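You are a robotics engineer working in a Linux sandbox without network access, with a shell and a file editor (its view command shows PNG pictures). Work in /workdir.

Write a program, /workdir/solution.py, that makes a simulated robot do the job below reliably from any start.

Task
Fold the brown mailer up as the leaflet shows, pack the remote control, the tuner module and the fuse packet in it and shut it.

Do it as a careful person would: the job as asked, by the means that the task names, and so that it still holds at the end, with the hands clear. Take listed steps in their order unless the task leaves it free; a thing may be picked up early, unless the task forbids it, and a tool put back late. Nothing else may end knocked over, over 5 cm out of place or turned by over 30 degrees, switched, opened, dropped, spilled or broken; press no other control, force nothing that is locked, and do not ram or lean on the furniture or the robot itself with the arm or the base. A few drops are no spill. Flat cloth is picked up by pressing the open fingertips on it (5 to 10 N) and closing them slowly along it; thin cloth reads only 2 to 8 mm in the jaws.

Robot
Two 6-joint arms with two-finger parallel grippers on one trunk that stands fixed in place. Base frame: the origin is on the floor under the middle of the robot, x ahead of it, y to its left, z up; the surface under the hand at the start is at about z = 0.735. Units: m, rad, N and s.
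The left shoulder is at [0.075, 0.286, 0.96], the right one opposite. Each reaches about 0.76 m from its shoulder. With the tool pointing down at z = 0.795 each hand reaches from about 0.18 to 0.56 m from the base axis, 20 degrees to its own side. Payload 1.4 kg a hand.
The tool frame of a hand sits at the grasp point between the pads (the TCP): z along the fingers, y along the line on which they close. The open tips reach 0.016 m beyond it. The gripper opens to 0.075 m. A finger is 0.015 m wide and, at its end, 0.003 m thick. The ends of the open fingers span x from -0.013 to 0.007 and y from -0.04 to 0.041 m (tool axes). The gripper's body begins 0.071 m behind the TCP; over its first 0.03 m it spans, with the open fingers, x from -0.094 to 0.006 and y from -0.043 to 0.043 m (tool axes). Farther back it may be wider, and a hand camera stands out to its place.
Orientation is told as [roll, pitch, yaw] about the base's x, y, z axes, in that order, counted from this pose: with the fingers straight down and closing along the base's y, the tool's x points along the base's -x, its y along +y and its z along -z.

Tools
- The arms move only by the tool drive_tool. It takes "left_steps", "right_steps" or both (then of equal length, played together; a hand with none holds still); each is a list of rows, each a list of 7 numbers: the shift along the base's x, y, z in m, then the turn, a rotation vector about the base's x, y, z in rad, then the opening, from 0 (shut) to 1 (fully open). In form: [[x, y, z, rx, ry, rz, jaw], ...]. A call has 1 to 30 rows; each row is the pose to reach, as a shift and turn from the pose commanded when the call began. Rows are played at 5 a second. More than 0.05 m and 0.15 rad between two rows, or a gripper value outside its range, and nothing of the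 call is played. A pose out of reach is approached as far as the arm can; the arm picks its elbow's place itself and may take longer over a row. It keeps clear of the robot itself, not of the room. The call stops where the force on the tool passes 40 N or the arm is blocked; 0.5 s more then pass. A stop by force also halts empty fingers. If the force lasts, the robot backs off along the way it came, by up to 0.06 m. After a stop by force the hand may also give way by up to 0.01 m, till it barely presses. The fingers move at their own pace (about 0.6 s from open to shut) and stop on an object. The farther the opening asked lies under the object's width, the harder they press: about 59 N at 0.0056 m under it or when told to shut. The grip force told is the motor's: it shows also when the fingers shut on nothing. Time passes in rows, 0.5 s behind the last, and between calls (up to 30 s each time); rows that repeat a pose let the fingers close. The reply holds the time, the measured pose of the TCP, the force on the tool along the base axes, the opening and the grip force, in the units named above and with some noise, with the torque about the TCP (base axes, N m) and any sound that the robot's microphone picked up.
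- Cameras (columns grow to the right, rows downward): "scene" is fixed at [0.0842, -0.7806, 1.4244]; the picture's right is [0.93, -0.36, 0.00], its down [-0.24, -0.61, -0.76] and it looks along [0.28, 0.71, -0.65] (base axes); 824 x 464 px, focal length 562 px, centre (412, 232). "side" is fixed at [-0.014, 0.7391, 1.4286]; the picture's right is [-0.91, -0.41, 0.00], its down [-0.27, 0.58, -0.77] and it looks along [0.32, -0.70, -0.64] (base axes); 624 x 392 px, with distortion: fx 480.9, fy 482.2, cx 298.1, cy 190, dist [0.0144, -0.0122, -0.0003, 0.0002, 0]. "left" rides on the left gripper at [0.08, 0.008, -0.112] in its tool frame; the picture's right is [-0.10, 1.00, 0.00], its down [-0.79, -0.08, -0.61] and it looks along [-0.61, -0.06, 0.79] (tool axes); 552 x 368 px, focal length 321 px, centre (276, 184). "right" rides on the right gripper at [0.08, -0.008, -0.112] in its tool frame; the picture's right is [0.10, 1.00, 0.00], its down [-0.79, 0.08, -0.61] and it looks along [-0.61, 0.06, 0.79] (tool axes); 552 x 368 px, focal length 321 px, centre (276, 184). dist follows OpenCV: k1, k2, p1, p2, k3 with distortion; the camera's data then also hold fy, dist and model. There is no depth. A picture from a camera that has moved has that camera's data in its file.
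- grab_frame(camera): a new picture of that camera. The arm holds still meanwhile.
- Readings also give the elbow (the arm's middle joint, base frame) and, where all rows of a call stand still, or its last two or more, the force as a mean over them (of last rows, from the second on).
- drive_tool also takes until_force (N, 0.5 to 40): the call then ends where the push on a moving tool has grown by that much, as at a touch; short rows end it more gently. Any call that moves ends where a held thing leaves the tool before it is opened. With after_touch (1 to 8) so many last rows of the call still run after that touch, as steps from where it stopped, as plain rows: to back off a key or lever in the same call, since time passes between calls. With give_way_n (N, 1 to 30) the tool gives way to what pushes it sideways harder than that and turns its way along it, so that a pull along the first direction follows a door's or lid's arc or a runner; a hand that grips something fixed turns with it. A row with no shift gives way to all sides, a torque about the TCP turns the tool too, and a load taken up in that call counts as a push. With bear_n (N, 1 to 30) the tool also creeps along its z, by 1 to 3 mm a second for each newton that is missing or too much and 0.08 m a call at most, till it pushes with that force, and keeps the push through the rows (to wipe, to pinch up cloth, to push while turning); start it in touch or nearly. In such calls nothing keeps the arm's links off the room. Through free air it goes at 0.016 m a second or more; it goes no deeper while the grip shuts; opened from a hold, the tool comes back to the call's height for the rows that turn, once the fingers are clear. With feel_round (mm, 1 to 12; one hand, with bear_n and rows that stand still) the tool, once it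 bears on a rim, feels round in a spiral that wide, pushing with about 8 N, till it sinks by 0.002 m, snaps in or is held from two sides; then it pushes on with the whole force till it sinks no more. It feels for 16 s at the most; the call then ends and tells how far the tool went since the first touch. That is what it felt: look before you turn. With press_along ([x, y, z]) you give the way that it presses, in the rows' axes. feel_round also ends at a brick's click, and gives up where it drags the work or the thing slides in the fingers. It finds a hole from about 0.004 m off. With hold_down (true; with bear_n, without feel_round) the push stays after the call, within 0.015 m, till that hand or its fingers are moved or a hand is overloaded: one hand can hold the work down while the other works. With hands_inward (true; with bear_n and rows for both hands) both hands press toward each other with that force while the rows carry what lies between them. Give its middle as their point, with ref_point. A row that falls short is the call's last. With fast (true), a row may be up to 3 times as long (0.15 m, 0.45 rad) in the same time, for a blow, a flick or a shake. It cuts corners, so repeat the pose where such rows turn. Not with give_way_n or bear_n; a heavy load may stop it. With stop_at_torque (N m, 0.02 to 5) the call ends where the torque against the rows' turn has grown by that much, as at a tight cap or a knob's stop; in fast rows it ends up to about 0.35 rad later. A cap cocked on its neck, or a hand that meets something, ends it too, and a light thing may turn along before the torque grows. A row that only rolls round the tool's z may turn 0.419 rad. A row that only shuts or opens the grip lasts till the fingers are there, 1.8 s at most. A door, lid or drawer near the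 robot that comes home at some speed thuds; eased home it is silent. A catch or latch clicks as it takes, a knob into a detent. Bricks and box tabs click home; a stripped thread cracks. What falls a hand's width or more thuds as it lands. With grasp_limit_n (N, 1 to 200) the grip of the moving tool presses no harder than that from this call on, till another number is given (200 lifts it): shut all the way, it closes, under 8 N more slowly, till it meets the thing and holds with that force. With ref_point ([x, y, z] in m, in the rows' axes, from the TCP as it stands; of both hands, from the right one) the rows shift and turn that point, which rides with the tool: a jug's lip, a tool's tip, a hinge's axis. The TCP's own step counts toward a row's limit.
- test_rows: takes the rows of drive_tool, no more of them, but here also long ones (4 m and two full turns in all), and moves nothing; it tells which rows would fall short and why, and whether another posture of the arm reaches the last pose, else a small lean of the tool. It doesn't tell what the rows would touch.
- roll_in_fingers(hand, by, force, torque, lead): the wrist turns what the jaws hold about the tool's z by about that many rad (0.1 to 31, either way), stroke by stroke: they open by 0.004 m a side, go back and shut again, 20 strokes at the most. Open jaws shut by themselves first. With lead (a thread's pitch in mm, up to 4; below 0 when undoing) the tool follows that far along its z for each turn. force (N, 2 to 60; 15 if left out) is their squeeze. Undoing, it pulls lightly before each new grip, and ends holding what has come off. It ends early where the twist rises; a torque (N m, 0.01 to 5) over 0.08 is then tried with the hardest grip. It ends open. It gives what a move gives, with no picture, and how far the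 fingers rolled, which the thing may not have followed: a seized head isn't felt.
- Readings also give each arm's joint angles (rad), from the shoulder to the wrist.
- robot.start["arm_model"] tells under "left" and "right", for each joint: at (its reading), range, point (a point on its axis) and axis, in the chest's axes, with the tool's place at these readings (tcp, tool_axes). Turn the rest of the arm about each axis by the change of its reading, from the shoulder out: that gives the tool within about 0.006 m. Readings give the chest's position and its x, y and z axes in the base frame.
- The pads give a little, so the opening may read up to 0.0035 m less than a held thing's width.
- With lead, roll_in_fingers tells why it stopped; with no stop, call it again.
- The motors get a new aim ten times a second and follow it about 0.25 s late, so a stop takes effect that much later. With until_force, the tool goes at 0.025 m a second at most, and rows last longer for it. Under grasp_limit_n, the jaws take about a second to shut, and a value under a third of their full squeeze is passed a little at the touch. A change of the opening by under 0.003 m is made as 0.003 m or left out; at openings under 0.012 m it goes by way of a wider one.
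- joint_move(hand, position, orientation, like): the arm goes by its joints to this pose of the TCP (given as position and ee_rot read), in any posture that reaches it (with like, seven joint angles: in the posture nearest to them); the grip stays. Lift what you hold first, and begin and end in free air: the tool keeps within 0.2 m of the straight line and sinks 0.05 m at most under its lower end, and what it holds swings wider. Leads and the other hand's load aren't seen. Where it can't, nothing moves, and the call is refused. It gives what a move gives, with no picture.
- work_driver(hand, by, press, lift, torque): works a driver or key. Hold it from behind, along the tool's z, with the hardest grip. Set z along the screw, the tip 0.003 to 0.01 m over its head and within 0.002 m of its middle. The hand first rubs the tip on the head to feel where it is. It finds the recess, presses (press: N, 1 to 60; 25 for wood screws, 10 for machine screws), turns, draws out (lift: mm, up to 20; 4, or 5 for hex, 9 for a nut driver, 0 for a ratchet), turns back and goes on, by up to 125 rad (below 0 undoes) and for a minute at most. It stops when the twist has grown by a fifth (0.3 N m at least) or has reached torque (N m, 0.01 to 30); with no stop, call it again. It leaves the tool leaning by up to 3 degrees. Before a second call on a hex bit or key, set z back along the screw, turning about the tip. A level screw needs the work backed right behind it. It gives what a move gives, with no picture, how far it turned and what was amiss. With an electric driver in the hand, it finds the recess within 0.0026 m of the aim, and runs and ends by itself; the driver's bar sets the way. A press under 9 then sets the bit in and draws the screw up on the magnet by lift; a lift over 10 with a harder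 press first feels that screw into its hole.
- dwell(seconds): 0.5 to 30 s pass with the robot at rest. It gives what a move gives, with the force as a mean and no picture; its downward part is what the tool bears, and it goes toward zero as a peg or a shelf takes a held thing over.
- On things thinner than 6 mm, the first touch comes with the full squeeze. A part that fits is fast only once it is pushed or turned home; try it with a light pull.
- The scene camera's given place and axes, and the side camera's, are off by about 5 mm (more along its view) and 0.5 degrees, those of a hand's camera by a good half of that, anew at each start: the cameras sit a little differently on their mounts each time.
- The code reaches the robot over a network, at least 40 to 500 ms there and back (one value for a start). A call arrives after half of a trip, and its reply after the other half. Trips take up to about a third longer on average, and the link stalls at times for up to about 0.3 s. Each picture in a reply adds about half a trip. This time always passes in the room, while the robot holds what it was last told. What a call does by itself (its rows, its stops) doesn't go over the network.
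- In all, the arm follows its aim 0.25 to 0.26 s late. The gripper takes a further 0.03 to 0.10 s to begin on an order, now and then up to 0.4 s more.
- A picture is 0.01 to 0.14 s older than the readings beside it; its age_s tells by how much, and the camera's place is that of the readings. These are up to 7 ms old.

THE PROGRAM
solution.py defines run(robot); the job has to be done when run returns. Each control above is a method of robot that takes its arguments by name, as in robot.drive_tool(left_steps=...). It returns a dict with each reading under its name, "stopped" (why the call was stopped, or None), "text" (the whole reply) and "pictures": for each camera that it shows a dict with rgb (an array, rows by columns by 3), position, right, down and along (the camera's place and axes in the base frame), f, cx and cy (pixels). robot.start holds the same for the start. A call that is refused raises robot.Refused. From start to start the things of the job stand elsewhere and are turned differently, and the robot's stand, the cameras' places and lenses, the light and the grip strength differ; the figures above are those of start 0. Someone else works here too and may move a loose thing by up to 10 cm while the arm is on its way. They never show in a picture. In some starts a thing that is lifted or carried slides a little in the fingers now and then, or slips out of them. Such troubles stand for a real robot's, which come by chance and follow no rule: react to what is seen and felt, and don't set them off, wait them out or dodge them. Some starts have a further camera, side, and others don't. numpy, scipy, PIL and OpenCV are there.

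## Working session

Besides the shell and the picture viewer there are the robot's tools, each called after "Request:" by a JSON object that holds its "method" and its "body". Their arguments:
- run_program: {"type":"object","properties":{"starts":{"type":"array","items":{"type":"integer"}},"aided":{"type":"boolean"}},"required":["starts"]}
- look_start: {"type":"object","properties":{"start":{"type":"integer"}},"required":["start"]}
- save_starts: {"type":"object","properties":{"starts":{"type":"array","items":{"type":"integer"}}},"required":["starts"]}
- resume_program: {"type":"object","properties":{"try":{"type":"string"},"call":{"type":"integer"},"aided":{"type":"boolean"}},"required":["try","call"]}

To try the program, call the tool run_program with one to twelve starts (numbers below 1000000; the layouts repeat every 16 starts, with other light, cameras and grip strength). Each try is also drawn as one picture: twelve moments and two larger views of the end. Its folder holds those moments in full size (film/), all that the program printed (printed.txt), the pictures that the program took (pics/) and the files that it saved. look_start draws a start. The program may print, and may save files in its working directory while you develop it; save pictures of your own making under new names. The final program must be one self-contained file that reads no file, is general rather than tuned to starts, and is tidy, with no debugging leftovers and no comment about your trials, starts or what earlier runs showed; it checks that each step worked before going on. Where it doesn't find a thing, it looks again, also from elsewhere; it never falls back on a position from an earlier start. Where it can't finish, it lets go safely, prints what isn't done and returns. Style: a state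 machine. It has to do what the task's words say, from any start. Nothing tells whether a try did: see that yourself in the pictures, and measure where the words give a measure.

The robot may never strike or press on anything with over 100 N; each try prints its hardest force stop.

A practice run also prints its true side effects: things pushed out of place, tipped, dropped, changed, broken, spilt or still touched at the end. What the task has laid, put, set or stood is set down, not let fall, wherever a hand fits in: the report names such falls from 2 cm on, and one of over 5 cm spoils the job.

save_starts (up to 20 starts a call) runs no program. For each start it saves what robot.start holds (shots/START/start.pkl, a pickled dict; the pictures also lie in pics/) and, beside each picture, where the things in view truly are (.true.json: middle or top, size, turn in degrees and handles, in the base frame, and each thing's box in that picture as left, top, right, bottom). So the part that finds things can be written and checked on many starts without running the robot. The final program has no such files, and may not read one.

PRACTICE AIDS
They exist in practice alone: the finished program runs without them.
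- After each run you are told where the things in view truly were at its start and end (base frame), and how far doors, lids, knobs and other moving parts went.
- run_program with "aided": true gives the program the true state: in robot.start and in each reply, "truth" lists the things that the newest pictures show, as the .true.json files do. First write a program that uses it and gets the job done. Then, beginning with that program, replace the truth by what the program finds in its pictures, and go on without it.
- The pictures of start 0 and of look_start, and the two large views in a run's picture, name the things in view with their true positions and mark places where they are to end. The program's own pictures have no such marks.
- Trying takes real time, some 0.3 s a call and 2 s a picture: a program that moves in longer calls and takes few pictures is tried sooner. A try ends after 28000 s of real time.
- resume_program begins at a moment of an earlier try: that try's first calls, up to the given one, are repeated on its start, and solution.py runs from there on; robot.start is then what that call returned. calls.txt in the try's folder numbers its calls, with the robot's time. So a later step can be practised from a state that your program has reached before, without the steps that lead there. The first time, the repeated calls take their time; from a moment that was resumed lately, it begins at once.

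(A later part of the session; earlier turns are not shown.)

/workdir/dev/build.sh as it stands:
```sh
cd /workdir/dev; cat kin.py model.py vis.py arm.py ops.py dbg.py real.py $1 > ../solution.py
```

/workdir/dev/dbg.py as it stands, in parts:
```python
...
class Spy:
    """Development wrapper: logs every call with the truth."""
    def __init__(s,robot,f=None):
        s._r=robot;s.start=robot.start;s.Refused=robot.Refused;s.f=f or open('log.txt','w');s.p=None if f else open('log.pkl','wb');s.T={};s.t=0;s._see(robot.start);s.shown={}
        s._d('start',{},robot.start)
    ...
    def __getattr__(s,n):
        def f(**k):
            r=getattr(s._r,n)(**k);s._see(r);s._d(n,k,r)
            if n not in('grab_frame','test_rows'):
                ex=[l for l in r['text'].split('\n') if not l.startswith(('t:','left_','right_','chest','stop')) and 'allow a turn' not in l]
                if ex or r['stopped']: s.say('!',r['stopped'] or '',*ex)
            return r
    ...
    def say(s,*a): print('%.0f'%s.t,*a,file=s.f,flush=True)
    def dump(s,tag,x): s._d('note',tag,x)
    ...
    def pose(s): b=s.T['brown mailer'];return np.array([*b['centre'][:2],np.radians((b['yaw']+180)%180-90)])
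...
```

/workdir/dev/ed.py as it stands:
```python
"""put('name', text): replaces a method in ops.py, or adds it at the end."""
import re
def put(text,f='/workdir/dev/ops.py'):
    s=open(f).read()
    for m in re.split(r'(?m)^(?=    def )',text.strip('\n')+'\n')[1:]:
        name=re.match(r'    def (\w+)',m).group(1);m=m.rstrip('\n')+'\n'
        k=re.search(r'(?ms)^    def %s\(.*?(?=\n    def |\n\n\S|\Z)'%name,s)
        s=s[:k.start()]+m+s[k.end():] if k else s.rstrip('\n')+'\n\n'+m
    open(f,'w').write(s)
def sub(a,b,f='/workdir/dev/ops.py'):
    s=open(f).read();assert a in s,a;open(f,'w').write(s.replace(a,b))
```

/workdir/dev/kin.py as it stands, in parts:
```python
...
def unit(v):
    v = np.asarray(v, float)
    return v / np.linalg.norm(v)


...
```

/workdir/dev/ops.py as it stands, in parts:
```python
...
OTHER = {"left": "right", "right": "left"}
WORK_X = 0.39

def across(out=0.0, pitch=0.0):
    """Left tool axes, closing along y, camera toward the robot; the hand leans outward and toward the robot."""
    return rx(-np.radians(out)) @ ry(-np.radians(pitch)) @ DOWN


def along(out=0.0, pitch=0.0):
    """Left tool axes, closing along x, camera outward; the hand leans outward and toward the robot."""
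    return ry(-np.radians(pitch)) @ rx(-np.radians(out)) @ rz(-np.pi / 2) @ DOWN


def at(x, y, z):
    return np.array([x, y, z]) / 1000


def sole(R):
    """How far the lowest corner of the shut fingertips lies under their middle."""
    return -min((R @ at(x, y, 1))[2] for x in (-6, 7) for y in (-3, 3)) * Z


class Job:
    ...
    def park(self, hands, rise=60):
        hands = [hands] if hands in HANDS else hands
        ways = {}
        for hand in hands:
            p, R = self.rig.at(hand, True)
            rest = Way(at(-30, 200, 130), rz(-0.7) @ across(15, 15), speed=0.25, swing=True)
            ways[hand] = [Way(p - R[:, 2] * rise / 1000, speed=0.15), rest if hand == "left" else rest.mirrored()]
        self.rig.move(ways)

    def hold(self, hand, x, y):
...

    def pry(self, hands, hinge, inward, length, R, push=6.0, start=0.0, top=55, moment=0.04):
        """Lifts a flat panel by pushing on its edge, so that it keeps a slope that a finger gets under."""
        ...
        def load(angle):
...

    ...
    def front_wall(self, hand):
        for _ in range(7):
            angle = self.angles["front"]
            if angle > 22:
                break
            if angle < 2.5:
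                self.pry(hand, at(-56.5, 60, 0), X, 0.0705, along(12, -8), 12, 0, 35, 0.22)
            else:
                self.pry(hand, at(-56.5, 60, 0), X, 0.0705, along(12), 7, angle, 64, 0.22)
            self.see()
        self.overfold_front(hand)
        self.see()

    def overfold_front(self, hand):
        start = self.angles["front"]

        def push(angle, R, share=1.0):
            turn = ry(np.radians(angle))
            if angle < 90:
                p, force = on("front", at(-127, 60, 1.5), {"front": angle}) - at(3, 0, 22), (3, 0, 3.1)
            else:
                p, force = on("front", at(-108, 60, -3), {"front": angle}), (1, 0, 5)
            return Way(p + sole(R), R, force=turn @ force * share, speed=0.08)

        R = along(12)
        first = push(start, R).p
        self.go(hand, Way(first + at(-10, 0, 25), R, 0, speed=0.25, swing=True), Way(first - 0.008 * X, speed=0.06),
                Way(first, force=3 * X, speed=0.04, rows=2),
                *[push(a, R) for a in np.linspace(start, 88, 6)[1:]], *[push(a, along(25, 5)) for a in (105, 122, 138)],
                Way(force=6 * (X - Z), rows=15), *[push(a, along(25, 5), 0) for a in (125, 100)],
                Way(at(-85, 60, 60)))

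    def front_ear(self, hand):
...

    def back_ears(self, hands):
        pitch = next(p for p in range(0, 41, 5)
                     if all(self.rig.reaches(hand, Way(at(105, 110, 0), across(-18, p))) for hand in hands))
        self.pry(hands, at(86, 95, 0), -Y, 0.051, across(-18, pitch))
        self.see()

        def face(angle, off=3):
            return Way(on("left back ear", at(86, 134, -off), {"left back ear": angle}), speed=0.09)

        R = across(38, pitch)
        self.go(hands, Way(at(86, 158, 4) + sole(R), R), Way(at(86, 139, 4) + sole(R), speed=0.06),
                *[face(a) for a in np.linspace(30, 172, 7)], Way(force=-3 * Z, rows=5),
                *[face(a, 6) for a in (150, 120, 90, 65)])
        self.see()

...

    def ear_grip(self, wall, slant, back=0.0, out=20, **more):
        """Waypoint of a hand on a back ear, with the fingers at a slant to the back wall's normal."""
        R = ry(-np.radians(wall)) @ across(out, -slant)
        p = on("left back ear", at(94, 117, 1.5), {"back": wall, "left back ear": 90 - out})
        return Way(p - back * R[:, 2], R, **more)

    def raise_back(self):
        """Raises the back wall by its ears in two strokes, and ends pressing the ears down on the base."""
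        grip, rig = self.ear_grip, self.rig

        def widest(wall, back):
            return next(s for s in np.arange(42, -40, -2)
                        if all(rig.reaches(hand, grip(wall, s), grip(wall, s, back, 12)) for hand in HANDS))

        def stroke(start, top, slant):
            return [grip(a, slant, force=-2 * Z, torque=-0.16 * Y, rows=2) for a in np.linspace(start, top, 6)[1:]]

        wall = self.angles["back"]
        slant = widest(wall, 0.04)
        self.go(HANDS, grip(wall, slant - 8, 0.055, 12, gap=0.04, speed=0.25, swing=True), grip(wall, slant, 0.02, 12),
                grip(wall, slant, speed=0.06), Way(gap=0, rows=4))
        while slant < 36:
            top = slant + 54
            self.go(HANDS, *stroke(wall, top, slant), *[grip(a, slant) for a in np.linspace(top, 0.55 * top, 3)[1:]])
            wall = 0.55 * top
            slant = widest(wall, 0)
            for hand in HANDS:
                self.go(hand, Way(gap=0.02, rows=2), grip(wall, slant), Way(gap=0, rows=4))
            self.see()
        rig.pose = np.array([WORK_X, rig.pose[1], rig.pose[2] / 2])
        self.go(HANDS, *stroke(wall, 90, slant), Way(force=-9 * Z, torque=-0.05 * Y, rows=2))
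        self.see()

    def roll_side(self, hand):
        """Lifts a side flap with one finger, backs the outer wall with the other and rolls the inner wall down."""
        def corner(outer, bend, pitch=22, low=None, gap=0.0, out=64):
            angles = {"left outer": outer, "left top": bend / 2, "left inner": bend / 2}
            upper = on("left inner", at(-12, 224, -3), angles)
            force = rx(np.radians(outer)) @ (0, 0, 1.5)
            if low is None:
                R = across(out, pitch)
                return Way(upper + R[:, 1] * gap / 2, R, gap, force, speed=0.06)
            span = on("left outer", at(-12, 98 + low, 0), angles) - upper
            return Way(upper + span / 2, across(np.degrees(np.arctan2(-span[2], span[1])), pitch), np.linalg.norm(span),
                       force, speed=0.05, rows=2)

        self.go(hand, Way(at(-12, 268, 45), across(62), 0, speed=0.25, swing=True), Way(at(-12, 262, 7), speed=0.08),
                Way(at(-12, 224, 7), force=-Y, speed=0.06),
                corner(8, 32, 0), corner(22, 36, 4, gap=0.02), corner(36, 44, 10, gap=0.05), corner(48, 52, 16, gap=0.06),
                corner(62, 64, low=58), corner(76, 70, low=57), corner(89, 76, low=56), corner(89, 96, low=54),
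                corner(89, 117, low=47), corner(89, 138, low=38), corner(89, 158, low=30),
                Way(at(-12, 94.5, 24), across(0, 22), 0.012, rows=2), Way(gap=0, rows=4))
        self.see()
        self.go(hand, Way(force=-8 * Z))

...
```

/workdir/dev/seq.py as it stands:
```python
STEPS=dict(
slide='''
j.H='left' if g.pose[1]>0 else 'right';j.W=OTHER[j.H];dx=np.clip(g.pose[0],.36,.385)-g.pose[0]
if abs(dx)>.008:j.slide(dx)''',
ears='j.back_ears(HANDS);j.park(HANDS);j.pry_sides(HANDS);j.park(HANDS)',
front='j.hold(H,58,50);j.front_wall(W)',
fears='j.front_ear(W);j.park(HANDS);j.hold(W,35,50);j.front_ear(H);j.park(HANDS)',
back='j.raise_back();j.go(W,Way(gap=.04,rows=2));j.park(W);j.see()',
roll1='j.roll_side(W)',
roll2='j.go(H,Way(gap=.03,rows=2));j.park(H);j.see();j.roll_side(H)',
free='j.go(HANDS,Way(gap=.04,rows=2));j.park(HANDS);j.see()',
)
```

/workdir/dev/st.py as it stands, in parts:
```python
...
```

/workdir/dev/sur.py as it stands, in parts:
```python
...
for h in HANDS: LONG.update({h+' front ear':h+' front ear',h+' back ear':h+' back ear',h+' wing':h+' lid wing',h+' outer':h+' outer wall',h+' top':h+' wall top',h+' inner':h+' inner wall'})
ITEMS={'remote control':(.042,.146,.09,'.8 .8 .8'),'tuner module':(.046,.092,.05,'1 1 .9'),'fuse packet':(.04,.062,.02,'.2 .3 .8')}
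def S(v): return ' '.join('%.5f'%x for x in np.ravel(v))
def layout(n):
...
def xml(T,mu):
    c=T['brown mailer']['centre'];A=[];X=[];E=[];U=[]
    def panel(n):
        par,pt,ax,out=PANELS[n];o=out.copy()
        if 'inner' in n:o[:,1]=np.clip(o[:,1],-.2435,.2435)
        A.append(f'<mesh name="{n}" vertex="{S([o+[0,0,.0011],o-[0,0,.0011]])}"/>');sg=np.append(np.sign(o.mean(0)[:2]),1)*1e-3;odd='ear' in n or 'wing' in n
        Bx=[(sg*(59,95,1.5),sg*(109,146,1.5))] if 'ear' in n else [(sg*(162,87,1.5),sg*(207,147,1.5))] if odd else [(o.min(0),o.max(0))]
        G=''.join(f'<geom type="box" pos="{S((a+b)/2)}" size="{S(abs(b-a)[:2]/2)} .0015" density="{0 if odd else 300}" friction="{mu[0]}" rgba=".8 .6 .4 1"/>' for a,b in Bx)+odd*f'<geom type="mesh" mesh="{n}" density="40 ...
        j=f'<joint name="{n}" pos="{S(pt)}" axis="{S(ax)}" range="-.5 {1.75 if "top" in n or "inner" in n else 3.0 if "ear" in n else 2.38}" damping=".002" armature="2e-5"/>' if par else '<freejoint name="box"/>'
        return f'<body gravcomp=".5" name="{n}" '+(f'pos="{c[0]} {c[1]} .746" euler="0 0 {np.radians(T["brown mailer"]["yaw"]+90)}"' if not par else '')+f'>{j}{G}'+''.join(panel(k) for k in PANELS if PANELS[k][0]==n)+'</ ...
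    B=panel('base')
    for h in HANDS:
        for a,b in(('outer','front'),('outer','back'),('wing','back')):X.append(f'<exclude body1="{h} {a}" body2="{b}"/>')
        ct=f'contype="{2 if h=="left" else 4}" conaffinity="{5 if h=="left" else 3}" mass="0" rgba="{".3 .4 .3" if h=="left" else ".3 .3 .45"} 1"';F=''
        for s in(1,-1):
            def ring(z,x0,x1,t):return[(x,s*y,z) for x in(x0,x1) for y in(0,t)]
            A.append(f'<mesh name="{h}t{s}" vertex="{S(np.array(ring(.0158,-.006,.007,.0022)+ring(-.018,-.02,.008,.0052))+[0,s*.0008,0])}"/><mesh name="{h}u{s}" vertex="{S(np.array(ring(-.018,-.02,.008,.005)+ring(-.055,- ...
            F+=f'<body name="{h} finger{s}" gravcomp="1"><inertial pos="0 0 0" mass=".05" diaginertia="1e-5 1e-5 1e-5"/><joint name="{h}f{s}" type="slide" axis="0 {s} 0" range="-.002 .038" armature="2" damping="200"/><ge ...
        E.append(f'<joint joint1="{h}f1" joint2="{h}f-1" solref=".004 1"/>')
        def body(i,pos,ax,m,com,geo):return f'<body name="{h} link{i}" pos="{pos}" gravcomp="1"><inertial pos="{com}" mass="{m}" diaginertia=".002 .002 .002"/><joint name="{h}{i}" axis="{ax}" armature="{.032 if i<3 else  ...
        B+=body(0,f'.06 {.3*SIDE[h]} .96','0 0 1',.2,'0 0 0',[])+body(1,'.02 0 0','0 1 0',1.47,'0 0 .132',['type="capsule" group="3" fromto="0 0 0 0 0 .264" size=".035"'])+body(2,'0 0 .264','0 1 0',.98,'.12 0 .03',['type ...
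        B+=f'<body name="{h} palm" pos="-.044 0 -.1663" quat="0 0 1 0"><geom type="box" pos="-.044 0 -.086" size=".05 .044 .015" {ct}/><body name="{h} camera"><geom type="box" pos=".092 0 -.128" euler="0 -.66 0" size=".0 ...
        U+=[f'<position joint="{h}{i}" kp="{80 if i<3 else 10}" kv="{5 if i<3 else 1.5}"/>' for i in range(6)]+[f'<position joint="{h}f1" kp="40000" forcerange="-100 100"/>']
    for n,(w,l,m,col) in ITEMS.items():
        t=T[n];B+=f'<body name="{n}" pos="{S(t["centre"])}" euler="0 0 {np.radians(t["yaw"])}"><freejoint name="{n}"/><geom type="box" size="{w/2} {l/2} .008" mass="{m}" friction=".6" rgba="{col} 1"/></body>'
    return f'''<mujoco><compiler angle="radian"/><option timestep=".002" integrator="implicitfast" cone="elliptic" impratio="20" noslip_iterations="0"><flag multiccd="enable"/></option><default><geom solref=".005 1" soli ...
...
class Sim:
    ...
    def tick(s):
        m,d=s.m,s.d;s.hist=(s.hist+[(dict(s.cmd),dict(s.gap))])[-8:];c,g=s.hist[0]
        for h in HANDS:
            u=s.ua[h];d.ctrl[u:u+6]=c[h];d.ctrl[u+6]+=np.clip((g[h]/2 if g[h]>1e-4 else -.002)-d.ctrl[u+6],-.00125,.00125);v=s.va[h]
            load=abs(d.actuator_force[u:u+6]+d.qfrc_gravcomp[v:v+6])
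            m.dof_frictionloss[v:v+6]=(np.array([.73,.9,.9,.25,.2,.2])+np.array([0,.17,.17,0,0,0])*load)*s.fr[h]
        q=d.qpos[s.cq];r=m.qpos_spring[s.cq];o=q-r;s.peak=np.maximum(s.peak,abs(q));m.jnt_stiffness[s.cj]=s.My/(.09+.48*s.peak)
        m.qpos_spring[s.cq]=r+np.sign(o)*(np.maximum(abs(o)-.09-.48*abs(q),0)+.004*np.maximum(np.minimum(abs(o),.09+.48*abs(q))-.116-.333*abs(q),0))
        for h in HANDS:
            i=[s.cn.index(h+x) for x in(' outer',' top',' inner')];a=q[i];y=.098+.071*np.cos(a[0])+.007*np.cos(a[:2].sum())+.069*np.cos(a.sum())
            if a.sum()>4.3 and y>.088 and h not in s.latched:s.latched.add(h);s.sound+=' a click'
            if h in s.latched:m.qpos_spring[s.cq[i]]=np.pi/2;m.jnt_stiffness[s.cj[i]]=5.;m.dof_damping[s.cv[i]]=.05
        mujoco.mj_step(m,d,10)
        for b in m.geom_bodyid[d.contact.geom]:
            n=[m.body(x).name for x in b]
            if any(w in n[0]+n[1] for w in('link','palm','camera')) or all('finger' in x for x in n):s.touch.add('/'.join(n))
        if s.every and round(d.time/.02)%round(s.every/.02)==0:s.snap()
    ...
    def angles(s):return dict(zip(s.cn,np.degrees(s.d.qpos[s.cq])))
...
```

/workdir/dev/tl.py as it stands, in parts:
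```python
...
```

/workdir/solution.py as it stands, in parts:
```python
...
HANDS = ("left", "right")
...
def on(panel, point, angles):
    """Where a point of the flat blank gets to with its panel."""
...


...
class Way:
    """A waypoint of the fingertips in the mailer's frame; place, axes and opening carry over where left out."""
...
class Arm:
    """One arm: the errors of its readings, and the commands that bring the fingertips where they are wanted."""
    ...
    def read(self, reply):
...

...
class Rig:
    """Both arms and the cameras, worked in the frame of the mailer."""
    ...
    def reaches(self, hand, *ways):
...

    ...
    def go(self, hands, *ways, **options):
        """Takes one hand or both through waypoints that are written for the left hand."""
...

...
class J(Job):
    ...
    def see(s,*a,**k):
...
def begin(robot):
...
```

View /workdir/v.png

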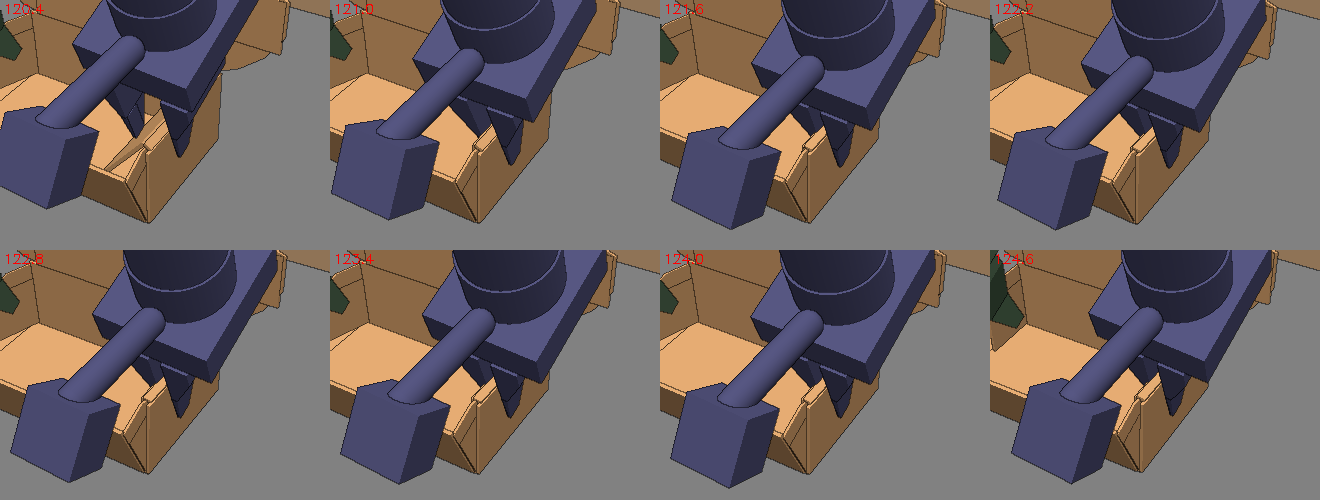

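```bash
cd /workdir/dev && python3 - <<'E'
from ed import *
sub('forcerange="-100 100"','forcerange="-50 100"','sur.py');sub("m.jnt_stiffness[s.cj[i]]=5.;m.dof_damping[s.cv[i]]=.05","m.jnt_stiffness[s.cj[i]]=2.;m.dof_damping[s.cv[i]]=.02;m.dof_armature[s.cv[i]]=3e-4",'sur.py')
sub("along(12), 7, angle","along(12, -5), 7, angle");sub("        R = along(12)\n","        R = along(12, -4)\n")
s=open('ops.py').read();a=s.index('    def back_ears(');b=s.index('    def ear_grip(')
open('ops.py','w').write(s[:a]+'''    def back_ear(self, hand):
        name = hand + " back ear"
        pitch = next(p for p in range(0, 41, 5) if self.rig.reaches(hand, Way(at(105, 110, 0), across(-18, p))))
        for _ in range(4):
            if self.angles[name] > 12:
                break
            self.pry(hand, at(86, 95, 0), -Y, 0.051, across(-18, pitch), start=self.angles[name], top=60)
            self.see()

        def face(angle, off=3):
            return Way(on("left back ear", at(86, 134, -off), {"left back ear": angle}), speed=0.09)

        R = across(38, pitch)
        self.go(hand, Way(at(86, 158, 4) + sole(R), R), Way(at(86, 139, 4) + sole(R), speed=0.06),
                *[face(a) for a in np.linspace(30, 172, 7)], Way(force=-3 * Z, rows=5),
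                *[face(a, 6) for a in (150, 120, 90, 65)], Way(at(80, 150, 80)))
        self.see()

    def pry_side(self, hand):
        for _ in range(4):
            bend = self.angles[hand + " top"] + self.angles[hand + " inner"]
            if bend > 24:
                break
            self.pry(hand, at(0, 174, 0), -Y, 0.07, across(-18), start=bend, top=76, moment=0.07)
            self.see()

'''+s[b:])
sub('''Way(at(-12, 268, 45), across(62), 0, speed=0.25, swing=True), Way(at(-12, 262, 7), speed=0.08),
                Way(at(-12, 224, 7), force=-Y, speed=0.06),
                corner(8, 32, 0), corner(22, 36, 4, gap=0.02), corner(36, 44, 10, gap=0.05), corner(48, 52, 16, gap=0.06),
''','''Way(at(-12, 262, 55), across(50), 0, speed=0.25, swing=True), Way(at(-12, 256, 13), speed=0.08),
                Way(at(-12, 220, 14), across(54), force=-Y, speed=0.06), corner(8, 40, 0, out=60),
                corner(22, 44, 4, gap=0.02), corner(36, 48, 10, gap=0.05), corner(48, 54, 16, gap=0.06),
''')
open('seq.py','w').write('''STEPS=dict(
slide="""
j.H='left' if g.pose[1]>0 else 'right';j.W=OTHER[j.H];dx=np.clip(g.pose[0],.36,.39)-g.pose[0]
if abs(dx)>.008:j.slide(dx);j.park(HANDS)""",
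front='j.hold(H,58,50);j.front_wall(W)',
side1='j.front_ear(W);j.park(W);j.back_ear(W);j.pry_side(W);j.park(HANDS)',
side2='j.hold(W,15,50);j.front_ear(H);j.park(H);j.back_ear(H);j.pry_side(H);j.park(HANDS)',
back='j.raise_back();j.go(W,Way(gap=.04,rows=2));j.park(W);j.see()',
roll1='j.roll_side(W)',
roll2='j.go(H,Way(gap=.03,rows=2));j.park(H);j.see();j.roll_side(H)',
free='j.go(HANDS,Way(gap=.04,rows=2));j.park(HANDS);j.see()',
)
''')
from sur import layout
for n in(0,6,8,10):print([ (k,t.get('centre'),t.get('size'),t.get('yaw'),t.get('tilt')) for k,t in layout(n).items() if 'mailer ' not in k and k not in('remote control','tuner module','fuse packet')])
E
cat > runner.py <<'E'
import traceback,base64
def run(robot):
    names=list(STEPS)
    if STATE:
        r=Spy(robot);g=Rig.__new__(Rig);g.robot=r;j=J(g);A,G,JJ,r.T,r.n=pickle.loads(base64.b64decode(STATE));g.__dict__.update(G);j.__dict__.update(JJ);g.arms={}
        for h in HANDS:g.arms[h]=Arm.__new__(Arm);g.arms[h].__dict__.update(A[h])
    else:
        r,g,j,key=begin(robot);j.key=key;j.park(HANDS,0)
    def save(n):r.dump('state',(n,r.n,base64.b64encode(pickle.dumps(({h:a.__dict__ for h,a in g.arms.items()},{k:v for k,v in g.__dict__.items() if k not in('robot','arms')},{k:v for k,v in j.__dict__.items() if k not in('rig','go')},r.T,r.n))).decode()))
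    try:
        for i in range(names.index(FIRST),names.index(LAST)+1):
            save(names[i]);r.say('==',names[i],r.n)
            exec(STEPS[names[i]],dict(globals(),r=r,g=g,j=j,H=getattr(j,'H',0),W=getattr(j,'W',0)))
        save('after '+LAST);r.say('== end',r.n)
    except Exception as e:
        r.say('TROUBLE',repr(e),[f.name for f in traceback.extract_tb(e.__traceback__)][2:]);j.see()
E
cat > mk.py <<'E'
"""mk.py FIRST LAST [RUN]: builds solution.py for these steps, resuming from the state that RUN saved."""
import sys
from tr import load
a=sys.argv;state=None;exec(open('seq.py').read());names=list(STEPS)
if len(a)>3:
    n,k,state=next(x[2] for x in load(f'../runs/{a[3]}/log.pkl') if x[:2]==('note','state') and x[2][0] in(a[1],'after '+names[names.index(a[1])-1]));print('call',k)
open('../solution.py','w').write(''.join(open(f+'.py').read() for f in 'kin model vis arm ops dbg real seq runner'.split())+f'FIRST,LAST,STATE={a[1]!r},{a[2]!r},{state!r}\n')
E
python3 - <<'E'
from ed import *
sub("s.T={};s.t=0;","s.T={};s.t=0;s.n=0;",'dbg.py');sub("r=getattr(s._r,n)(**k);","s.n+=1;r=getattr(s._r,n)(**k);",'dbg.py')
E
python3 s1.py 8 |cut -c1-170 & FR=/tmp/f2.pkl python3 s1.py 3 |cut -c1-170 > /tmp/o1; wait; cat /tmp/o1
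```

```text
[('brown mailer', [0.317, -0.02, 0.747], [0.196, 0.113, 0.003], -90.0, 0), ('black work board', [0.397, -0.02, 0.74], [0.86, 0.47, 0.011], -90.0, 0)]
[('brown mailer', [0.31, -0.045, 0.747], [0.196, 0.113, 0.003], -91.0, 0), ('black work board', [0.39, -0.046, 0.74], [0.86, 0.47, 0.011], -91.0, 0)]
[('brown mailer', [0.36, 0.005, 0.747], [0.196, 0.113, 0.003], -90.0, 0)]
[('brown mailer', [0.461, -0.034, 0.747], [0.196, 0.113, 0.003], -90.0, 0), ('black work board', [0.541, -0.034, 0.74], [0.86, 0.47, 0.011], -90.0, 0)]
15 front_wall l(-4,0,-0)F(-0,1,26) r(4,-5,-2)F(0,0,0) (363,4,-0) 1 front=9
21 front_wall l(-4,0,-0)F(1,1,25) r(-3,-1,-2)F(0,0,0) (363,4,-0) 1 front=24
30 front_wall l(-4,2,-1)F(-0,1,26) r(-3,-1,-3)F(0,0,0) (363,4,-0) 2 front=68
38 front_ear l(-4,2,-1)F(0,1,25) r(-1,-2,-3)F(0,0,0) (363,4,-0) 1 rfe=89
48 back_ear l(-4,2,-1)F(-0,1,25) r(-1,-4,-3)F(0,0,0) (363,4,-0) 1 rbe=22
56 back_ear l(-4,2,-0)F(0,1,25) r(-2,-2,-4)F(0,0,0) (363,4,-0) 1 rbe=91
64 pry_side l(-4,2,-0)F(0,1,25) r(-2,-2,-1)F(0,0,0) (363,4,-0) 1 ri=27
81 front_ear l(-3,2,-1)F(0,0,0) r(-3,0,-0)F(0,-1,25) (363,4,-0) 1 lfe=92 rfe=79
91 back_ear l(2,3,2)F(0,0,0) r(-3,0,-0)F(0,-1,26) (363,4,-0) 1 lbe=22
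99 back_ear l(1,1,3)F(0,0,0) r(-3,0,-0)F(0,-1,25) (363,4,-0) 1 lbe=91
107 pry_side l(-3,4,-3)F(0,0,0) r(-3,0,-0)F(-0,-1,26) (363,4,-0) 1 lt=4 li=27
126 raise_back l(-3,-2,-2)F(-0,-0,-0) r(-3,-1,-2)F(0,0,-0) (354,2,1) 1 back=31 lbe=69 rfe=89 rbe=70
130 raise_back l(-12,-0,3)F(-9,4,20) r(-12,0,2)F(-6,-3,16) (368,1,-0) 1 back=81
135 <module> l(-9,-1,3)F(-6,3,17) r(-3,-2,-2)F(0,0,0) (368,1,-0) 0 back=78 lbe=72 rbe=91
147 roll_side l(-8,-1,1)F(-4,0,12) r(3,2,10)F(-4,-5,16) (368,1,-0) 0 ro=89 rt=57 ri=117
152 <module> l(-2,0,-1)F(0,0,0) r(3,2,10)F(-2,-4,19) (368,1,-0) 0 lbe=91
159 !  sound: a click
164 !  sound: a click
164 roll_side l(4,-2,8)F(-2,5,14) r(3,2,8)F(-0,-4,15) (369,1,-0) 0 lo=89 lt=69 li=105 rt=70 ri=105
170 <module> l(0,0,1)F(0,0,0) r(-2,-2,-3)F(0,0,0) (359,-1,-0) 1 li=87 ri=87
15 front_wall l(-2,0,-0)F(0,1,26) r(0,-7,-5)F(0,0,0) (365,99,-0) 1 front=8
20 front_wall l(-2,0,-0)F(2,1,26) r(-4,-3,-1)F(0,0,0) (365,99,-0) 1 front=24
30 front_wall l(-2,1,-0)F(0,1,26) r(-5,-3,-3)F(0,0,0) (365,99,-0) 2 front=68
37 front_ear l(-2,1,-0)F(0,1,26) r(-2,-4,-3)F(0,0,0) (365,99,-0) 2 rfe=90
47 back_ear l(-2,1,-0)F(0,1,26) r(-1,-4,0)F(0,0,0) (365,99,-0) 2 rbe=17
55 back_ear l(-2,1,-0)F(0,1,26) r(1,-2,0)F(0,0,0) (365,99,-0) 2 rbe=91
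63 pry_side l(-2,1,-0)F(0,1,26) r(-2,-4,-1)F(0,0,0) (365,99,-0) 2 rt=3 ri=26
80 front_ear l(-1,-0,1)F(0,0,0) r(-5,-1,-1)F(-1,-1,25) (365,99,-0) 2 front=71 lfe=92 rfe=76
90 back_ear l(-4,3,-7)F(0,0,0) r(-5,-1,-1)F(-0,-1,25) (365,99,-0) 2 lbe=25
98 back_ear l(-1,1,3)F(0,0,0) r(-5,-1,-1)F(-0,-1,25) (365,99,-0) 2 lbe=91
106 pry_side l(-2,1,-4)F(0,0,0) r(-5,-1,-1)F(-0,-1,25) (365,99,-0) 2 lt=6 li=24
125 raise_back l(-6,3,-6)F(0,0,0) r(-1,-1,-3)F(0,0,-0) (349,85,16) 11 front=68 back=20 rfe=90 rbe=72
135 raise_back l(-5,3,-4)F(0,0,0) r(1,-2,-3)F(0,0,0) (331,61,21) 26 back=23 rbe=77
139 raise_back l(8,1,3)F(3,1,8) r(-6,9,1)F(2,3,4) (348,36,-0) 30 back=29 lbe=98 rbe=86
141 !  TOUCH {'right palm/right front ear', 'left inner/left camera'}
144 !  TOUCH {'left inner/left camera'}
144 <module> l(-18,38,-33)F(0,0,0) r(-1,-2,-2)F(0,0,0) (342,31,3) 33 back=22 lbe=91 rbe=91
TROUBLE the right hand does not reach ['roll_side:182']
```

```bash
cd /workdir/dev && python3 tl.py 112 131 1.2; cp /tmp/f2.pkl /tmp/frames.pkl; python3 tl.py 111 117 .6
```

```text
112.0 356,-14,-0 0,-0,5 front=68 lfe=92 lbe=91 lt=4 li=27 rfe=89 rbe=91 rt=2 ri=27 L(55,176,118|22) R(38,-145,118|53)
113.2 356,-14,0 -0,0,5 lbe=95 L(110,111,49|40) R(100,-91,45|40)
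114.4 356,-10,0 -0,-0,5 lbe=61 rbe=77 L(108,110,23|8) R(95,-96,17|8)
115.6 356,-5,0 0,-0,4 lbe=68 rbe=69 L(108,104,24|3) R(95,-100,16|3)
116.8 355,-4,-0 -0,0,3 back=31 L(89,104,48|3) R(82,-100,34|3)
118.0 356,-4,-0 -0,0,2 back=61 L(62,104,58|3) R(63,-100,43|3)
119.2 355,-3,0 -0,0,1 back=33 L(88,104,49|3) R(82,-100,35|3)
120.4 354,-3,1 -0,-0,1 lbe=75 L(86,105,42|18)
121.6 354,-2,1 -0,-1,1 lbe=72 L(84,108,36|20)
122.8 353,1,1 -1,-1,1 lbe=70 L(81,102,37|3)
124.0 353,1,0 -0,-0,1 rbe=80 R(82,-100,36|20)
125.2 353,1,0 0,-0,1 R(85,-100,36|15)
126.4 354,2,1 -0,-0,1 rbe=70 R(82,-101,36|3)
127.6 367,1,-0 0,-0,1 back=41 L(75,102,41|3) R(76,-101,40|3)
128.8 367,1,-0 0,0,1 back=74 L(50,102,45|3) R(51,-101,45|3)
130.0 368,1,-0 -0,0,1 back=81 L(45,101,44|3) R(46,-101,44|3)
111.0 357,78,-0 -0,-0,6 front=68 lfe=92 lbe=91 lt=6 li=24 rfe=90 rbe=91 rt=3 ri=26 L(47,187,107|22) R(32,-137,114|53)
111.6 357,78,-0 -0,-0,6 L(101,130,73|40) R(89,-97,77|40)
112.2 357,78,-0 -0,-0,6 L(109,119,41|40) R(101,-90,45|40)
112.8 357,78,-0 -0,-0,6 lbe=95 L(108,116,20|38) R(94,-90,23|38)
113.4 357,83,0 -0,-0,6 lbe=91 rbe=77 L(107,111,15|8) R(95,-97,20|8)
114.0 362,94,2 0,0,2 rbe=70 L(94,107,13|-4) R(95,-101,18|3)
114.6 362,94,2 -0,0,2
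115.2 362,93,-0 -0,-0,2 back=10 L(101,110,29|-4) R(91,-101,26|3)
115.8 362,93,-0 0,-0,2 back=27 L(84,111,34|-4) R(83,-101,35|3)
116.4 362,93,-0 0,-0,2 back=43 L(69,111,37|-4) R(72,-101,41|3)
117.0 361,93,-0 0,-0,2 back=53 L(60,111,33|-4) R(65,-101,43|3)
```

```bash
cd /workdir/dev && python3 - <<'E'
from ed import *
sub('''            self.go(HANDS, *stroke(wall, top, slant), *[grip(a, slant) for a in np.linspace(top, 0.55 * top, 3)[1:]])
            wall = 0.55 * top
''','''            self.go(HANDS, *stroke(wall, top, slant), *[grip(a, slant) for a in np.linspace(top, 0.5 * top, 3)[1:]])
            wall = 0.5 * top
            lifted = Way(grip(wall, slant).p + 0.006 * Z, speed=0.06)
            self.go(HANDS, lifted)
            rig.pose = np.array([WORK_X, rig.pose[1], 0])
            self.go(HANDS, lifted, grip(wall, slant))
''')
sub("        rig.pose = np.array([WORK_X, rig.pose[1], rig.pose[2] / 2])\n","")
sub("WORK_X = 0.39","WORK_X = 0.385")
sub("[Way(p - R[:, 2] * rise / 1000, speed=0.15), rest","[Way(rows=2), Way(p + unit(Z - R[:, 2]) * rise / 1000), rest")
sub("j.hold(W,15,50)","j.see();j.hold(W,38,38)",'seq.py');sub("back='","back='j.see();",'seq.py');sub("j.slide(dx);j.park(HANDS)","j.slide(dx);j.park(HANDS);j.see()",'seq.py')
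sub("Way(at(-12, 94.5, 24), across(0, 22), 0.012, rows=2)","Way(at(-12, 94.5, 28), across(0, 22), 0.012, rows=2)")
E
cat > many.sh <<'E'
# many.sh "layouts" first last lines
for n in $1; do echo $n; done | xargs -P2 -I{} sh -c "OMP_NUM_THREADS=1 FR=/tmp/f{}.pkl python3 s1.py {} $2 $3 > /tmp/o{} 2>&1"
for n in $1; do echo "-- $n"; sed -E 's/ l\([^)]*\)F\([^)]*\) r\([^)]*\)F\([^)]*\)//; s/TOUCH //; s/["{}'"'"']//g' /tmp/o$n | tail -n ${4:-99} | cut -c1-150; done
E
sh many.sh "8 3 0 1" slide free 13
```

```text
-- 8
93 back_ear (363,4,-0) 1 lbe=22
101 back_ear (363,4,-0) 1 lbe=91
109 pry_side (363,4,-0) 1 lt=4 li=27
113 <module> (363,4,-0) 1 
132 raise_back (384,2,0) 0 back=31 lbe=69 rbe=70
136 raise_back (380,2,-0) 1 back=90
140 <module> (380,2,-0) 1 rbe=91
152 roll_side (379,3,-0) 1 ro=89 rt=60 ri=116
158 !  sound: a click
158 <module> (379,3,-0) 1 back=86 lbe=91 rt=71 ri=104
170 !  sound: a click
170 roll_side (379,3,-0) 1 lo=89 lt=72 li=104
176 <module> (379,3,-0) 1 front=65 back=82 li=87 ri=87
-- 3
112 <module> (366,99,-0) 2 
130 raise_back (381,98,0) 0 back=27 lbe=70 rbe=69
144 raise_back (380,96,0) 0 back=41
147 raise_back (376,97,-0) 1 back=90
152 <module> (376,97,0) 1 rbe=91
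164 roll_side (376,98,0) 1 ro=89 rt=61 ri=116
166 !  sound: a click
170 <module> (376,98,-0) 1 lbe=91 rt=72 ri=104
182 !  sound: a click left link3/flap
182 roll_side (376,98,-0) 1 lo=89 lt=73 li=104
183 !  left link3/flap
184 !  left link3/flap
187 <module> (376,99,-0) 1 front=65 back=83 lfe=89 li=87 ri=87
-- 0
101 back_ear (328,-18,-0) -2 rbe=21
109 back_ear (328,-18,-0) -2 rbe=90
117 pry_side (328,-18,-0) -2 rt=3 ri=27
121 <module> (328,-18,-0) -2 
140 raise_back (383,-18,0) 0 back=33 lbe=70 rbe=70
144 raise_back (380,-18,-0) 1 back=90
149 <module> (380,-18,0) 1 lbe=91
161 roll_side (380,-18,0) 1 lo=89 lt=60 li=116
166 !  sound: a click
166 <module> (379,-18,-0) 1 lt=71 li=104 rbe=90
178 !  sound: a click
178 roll_side (379,-18,-0) 1 front=66 back=88 ro=89 rt=72 ri=104
184 <module> (379,-18,-0) 1 back=82 li=87 ri=87
-- 1
134 back_ear (414,-101,-0) -9 rbe=90
142 pry_side (414,-101,-0) -9 rt=3 ri=27
146 <module> (414,-101,-0) -9 
165 raise_back (381,-99,0) 0 back=20 lbe=70 rbe=70
178 raise_back (381,-98,0) 0 back=37
182 raise_back (380,-98,-0) 0 back=90
187 <module> (380,-98,0) 0 lbe=82
199 !  sound: a click
199 roll_side (381,-98,-0) -0 lbe=90 lo=89 lt=72 li=104
205 <module> (381,-99,-0) -0 rbe=90
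216 !  sound: a click
216 roll_side (381,-99,-0) -0 rfe=89 ro=89 rt=73 ri=104
222 <module> (379,-98,-0) -0 back=83 li=87 ri=87
```

```bash
cd /workdir/dev && python3 mk.py slide free && python3 -c "exec(open('../solution.py').read())"
```

```text
(no output)
```

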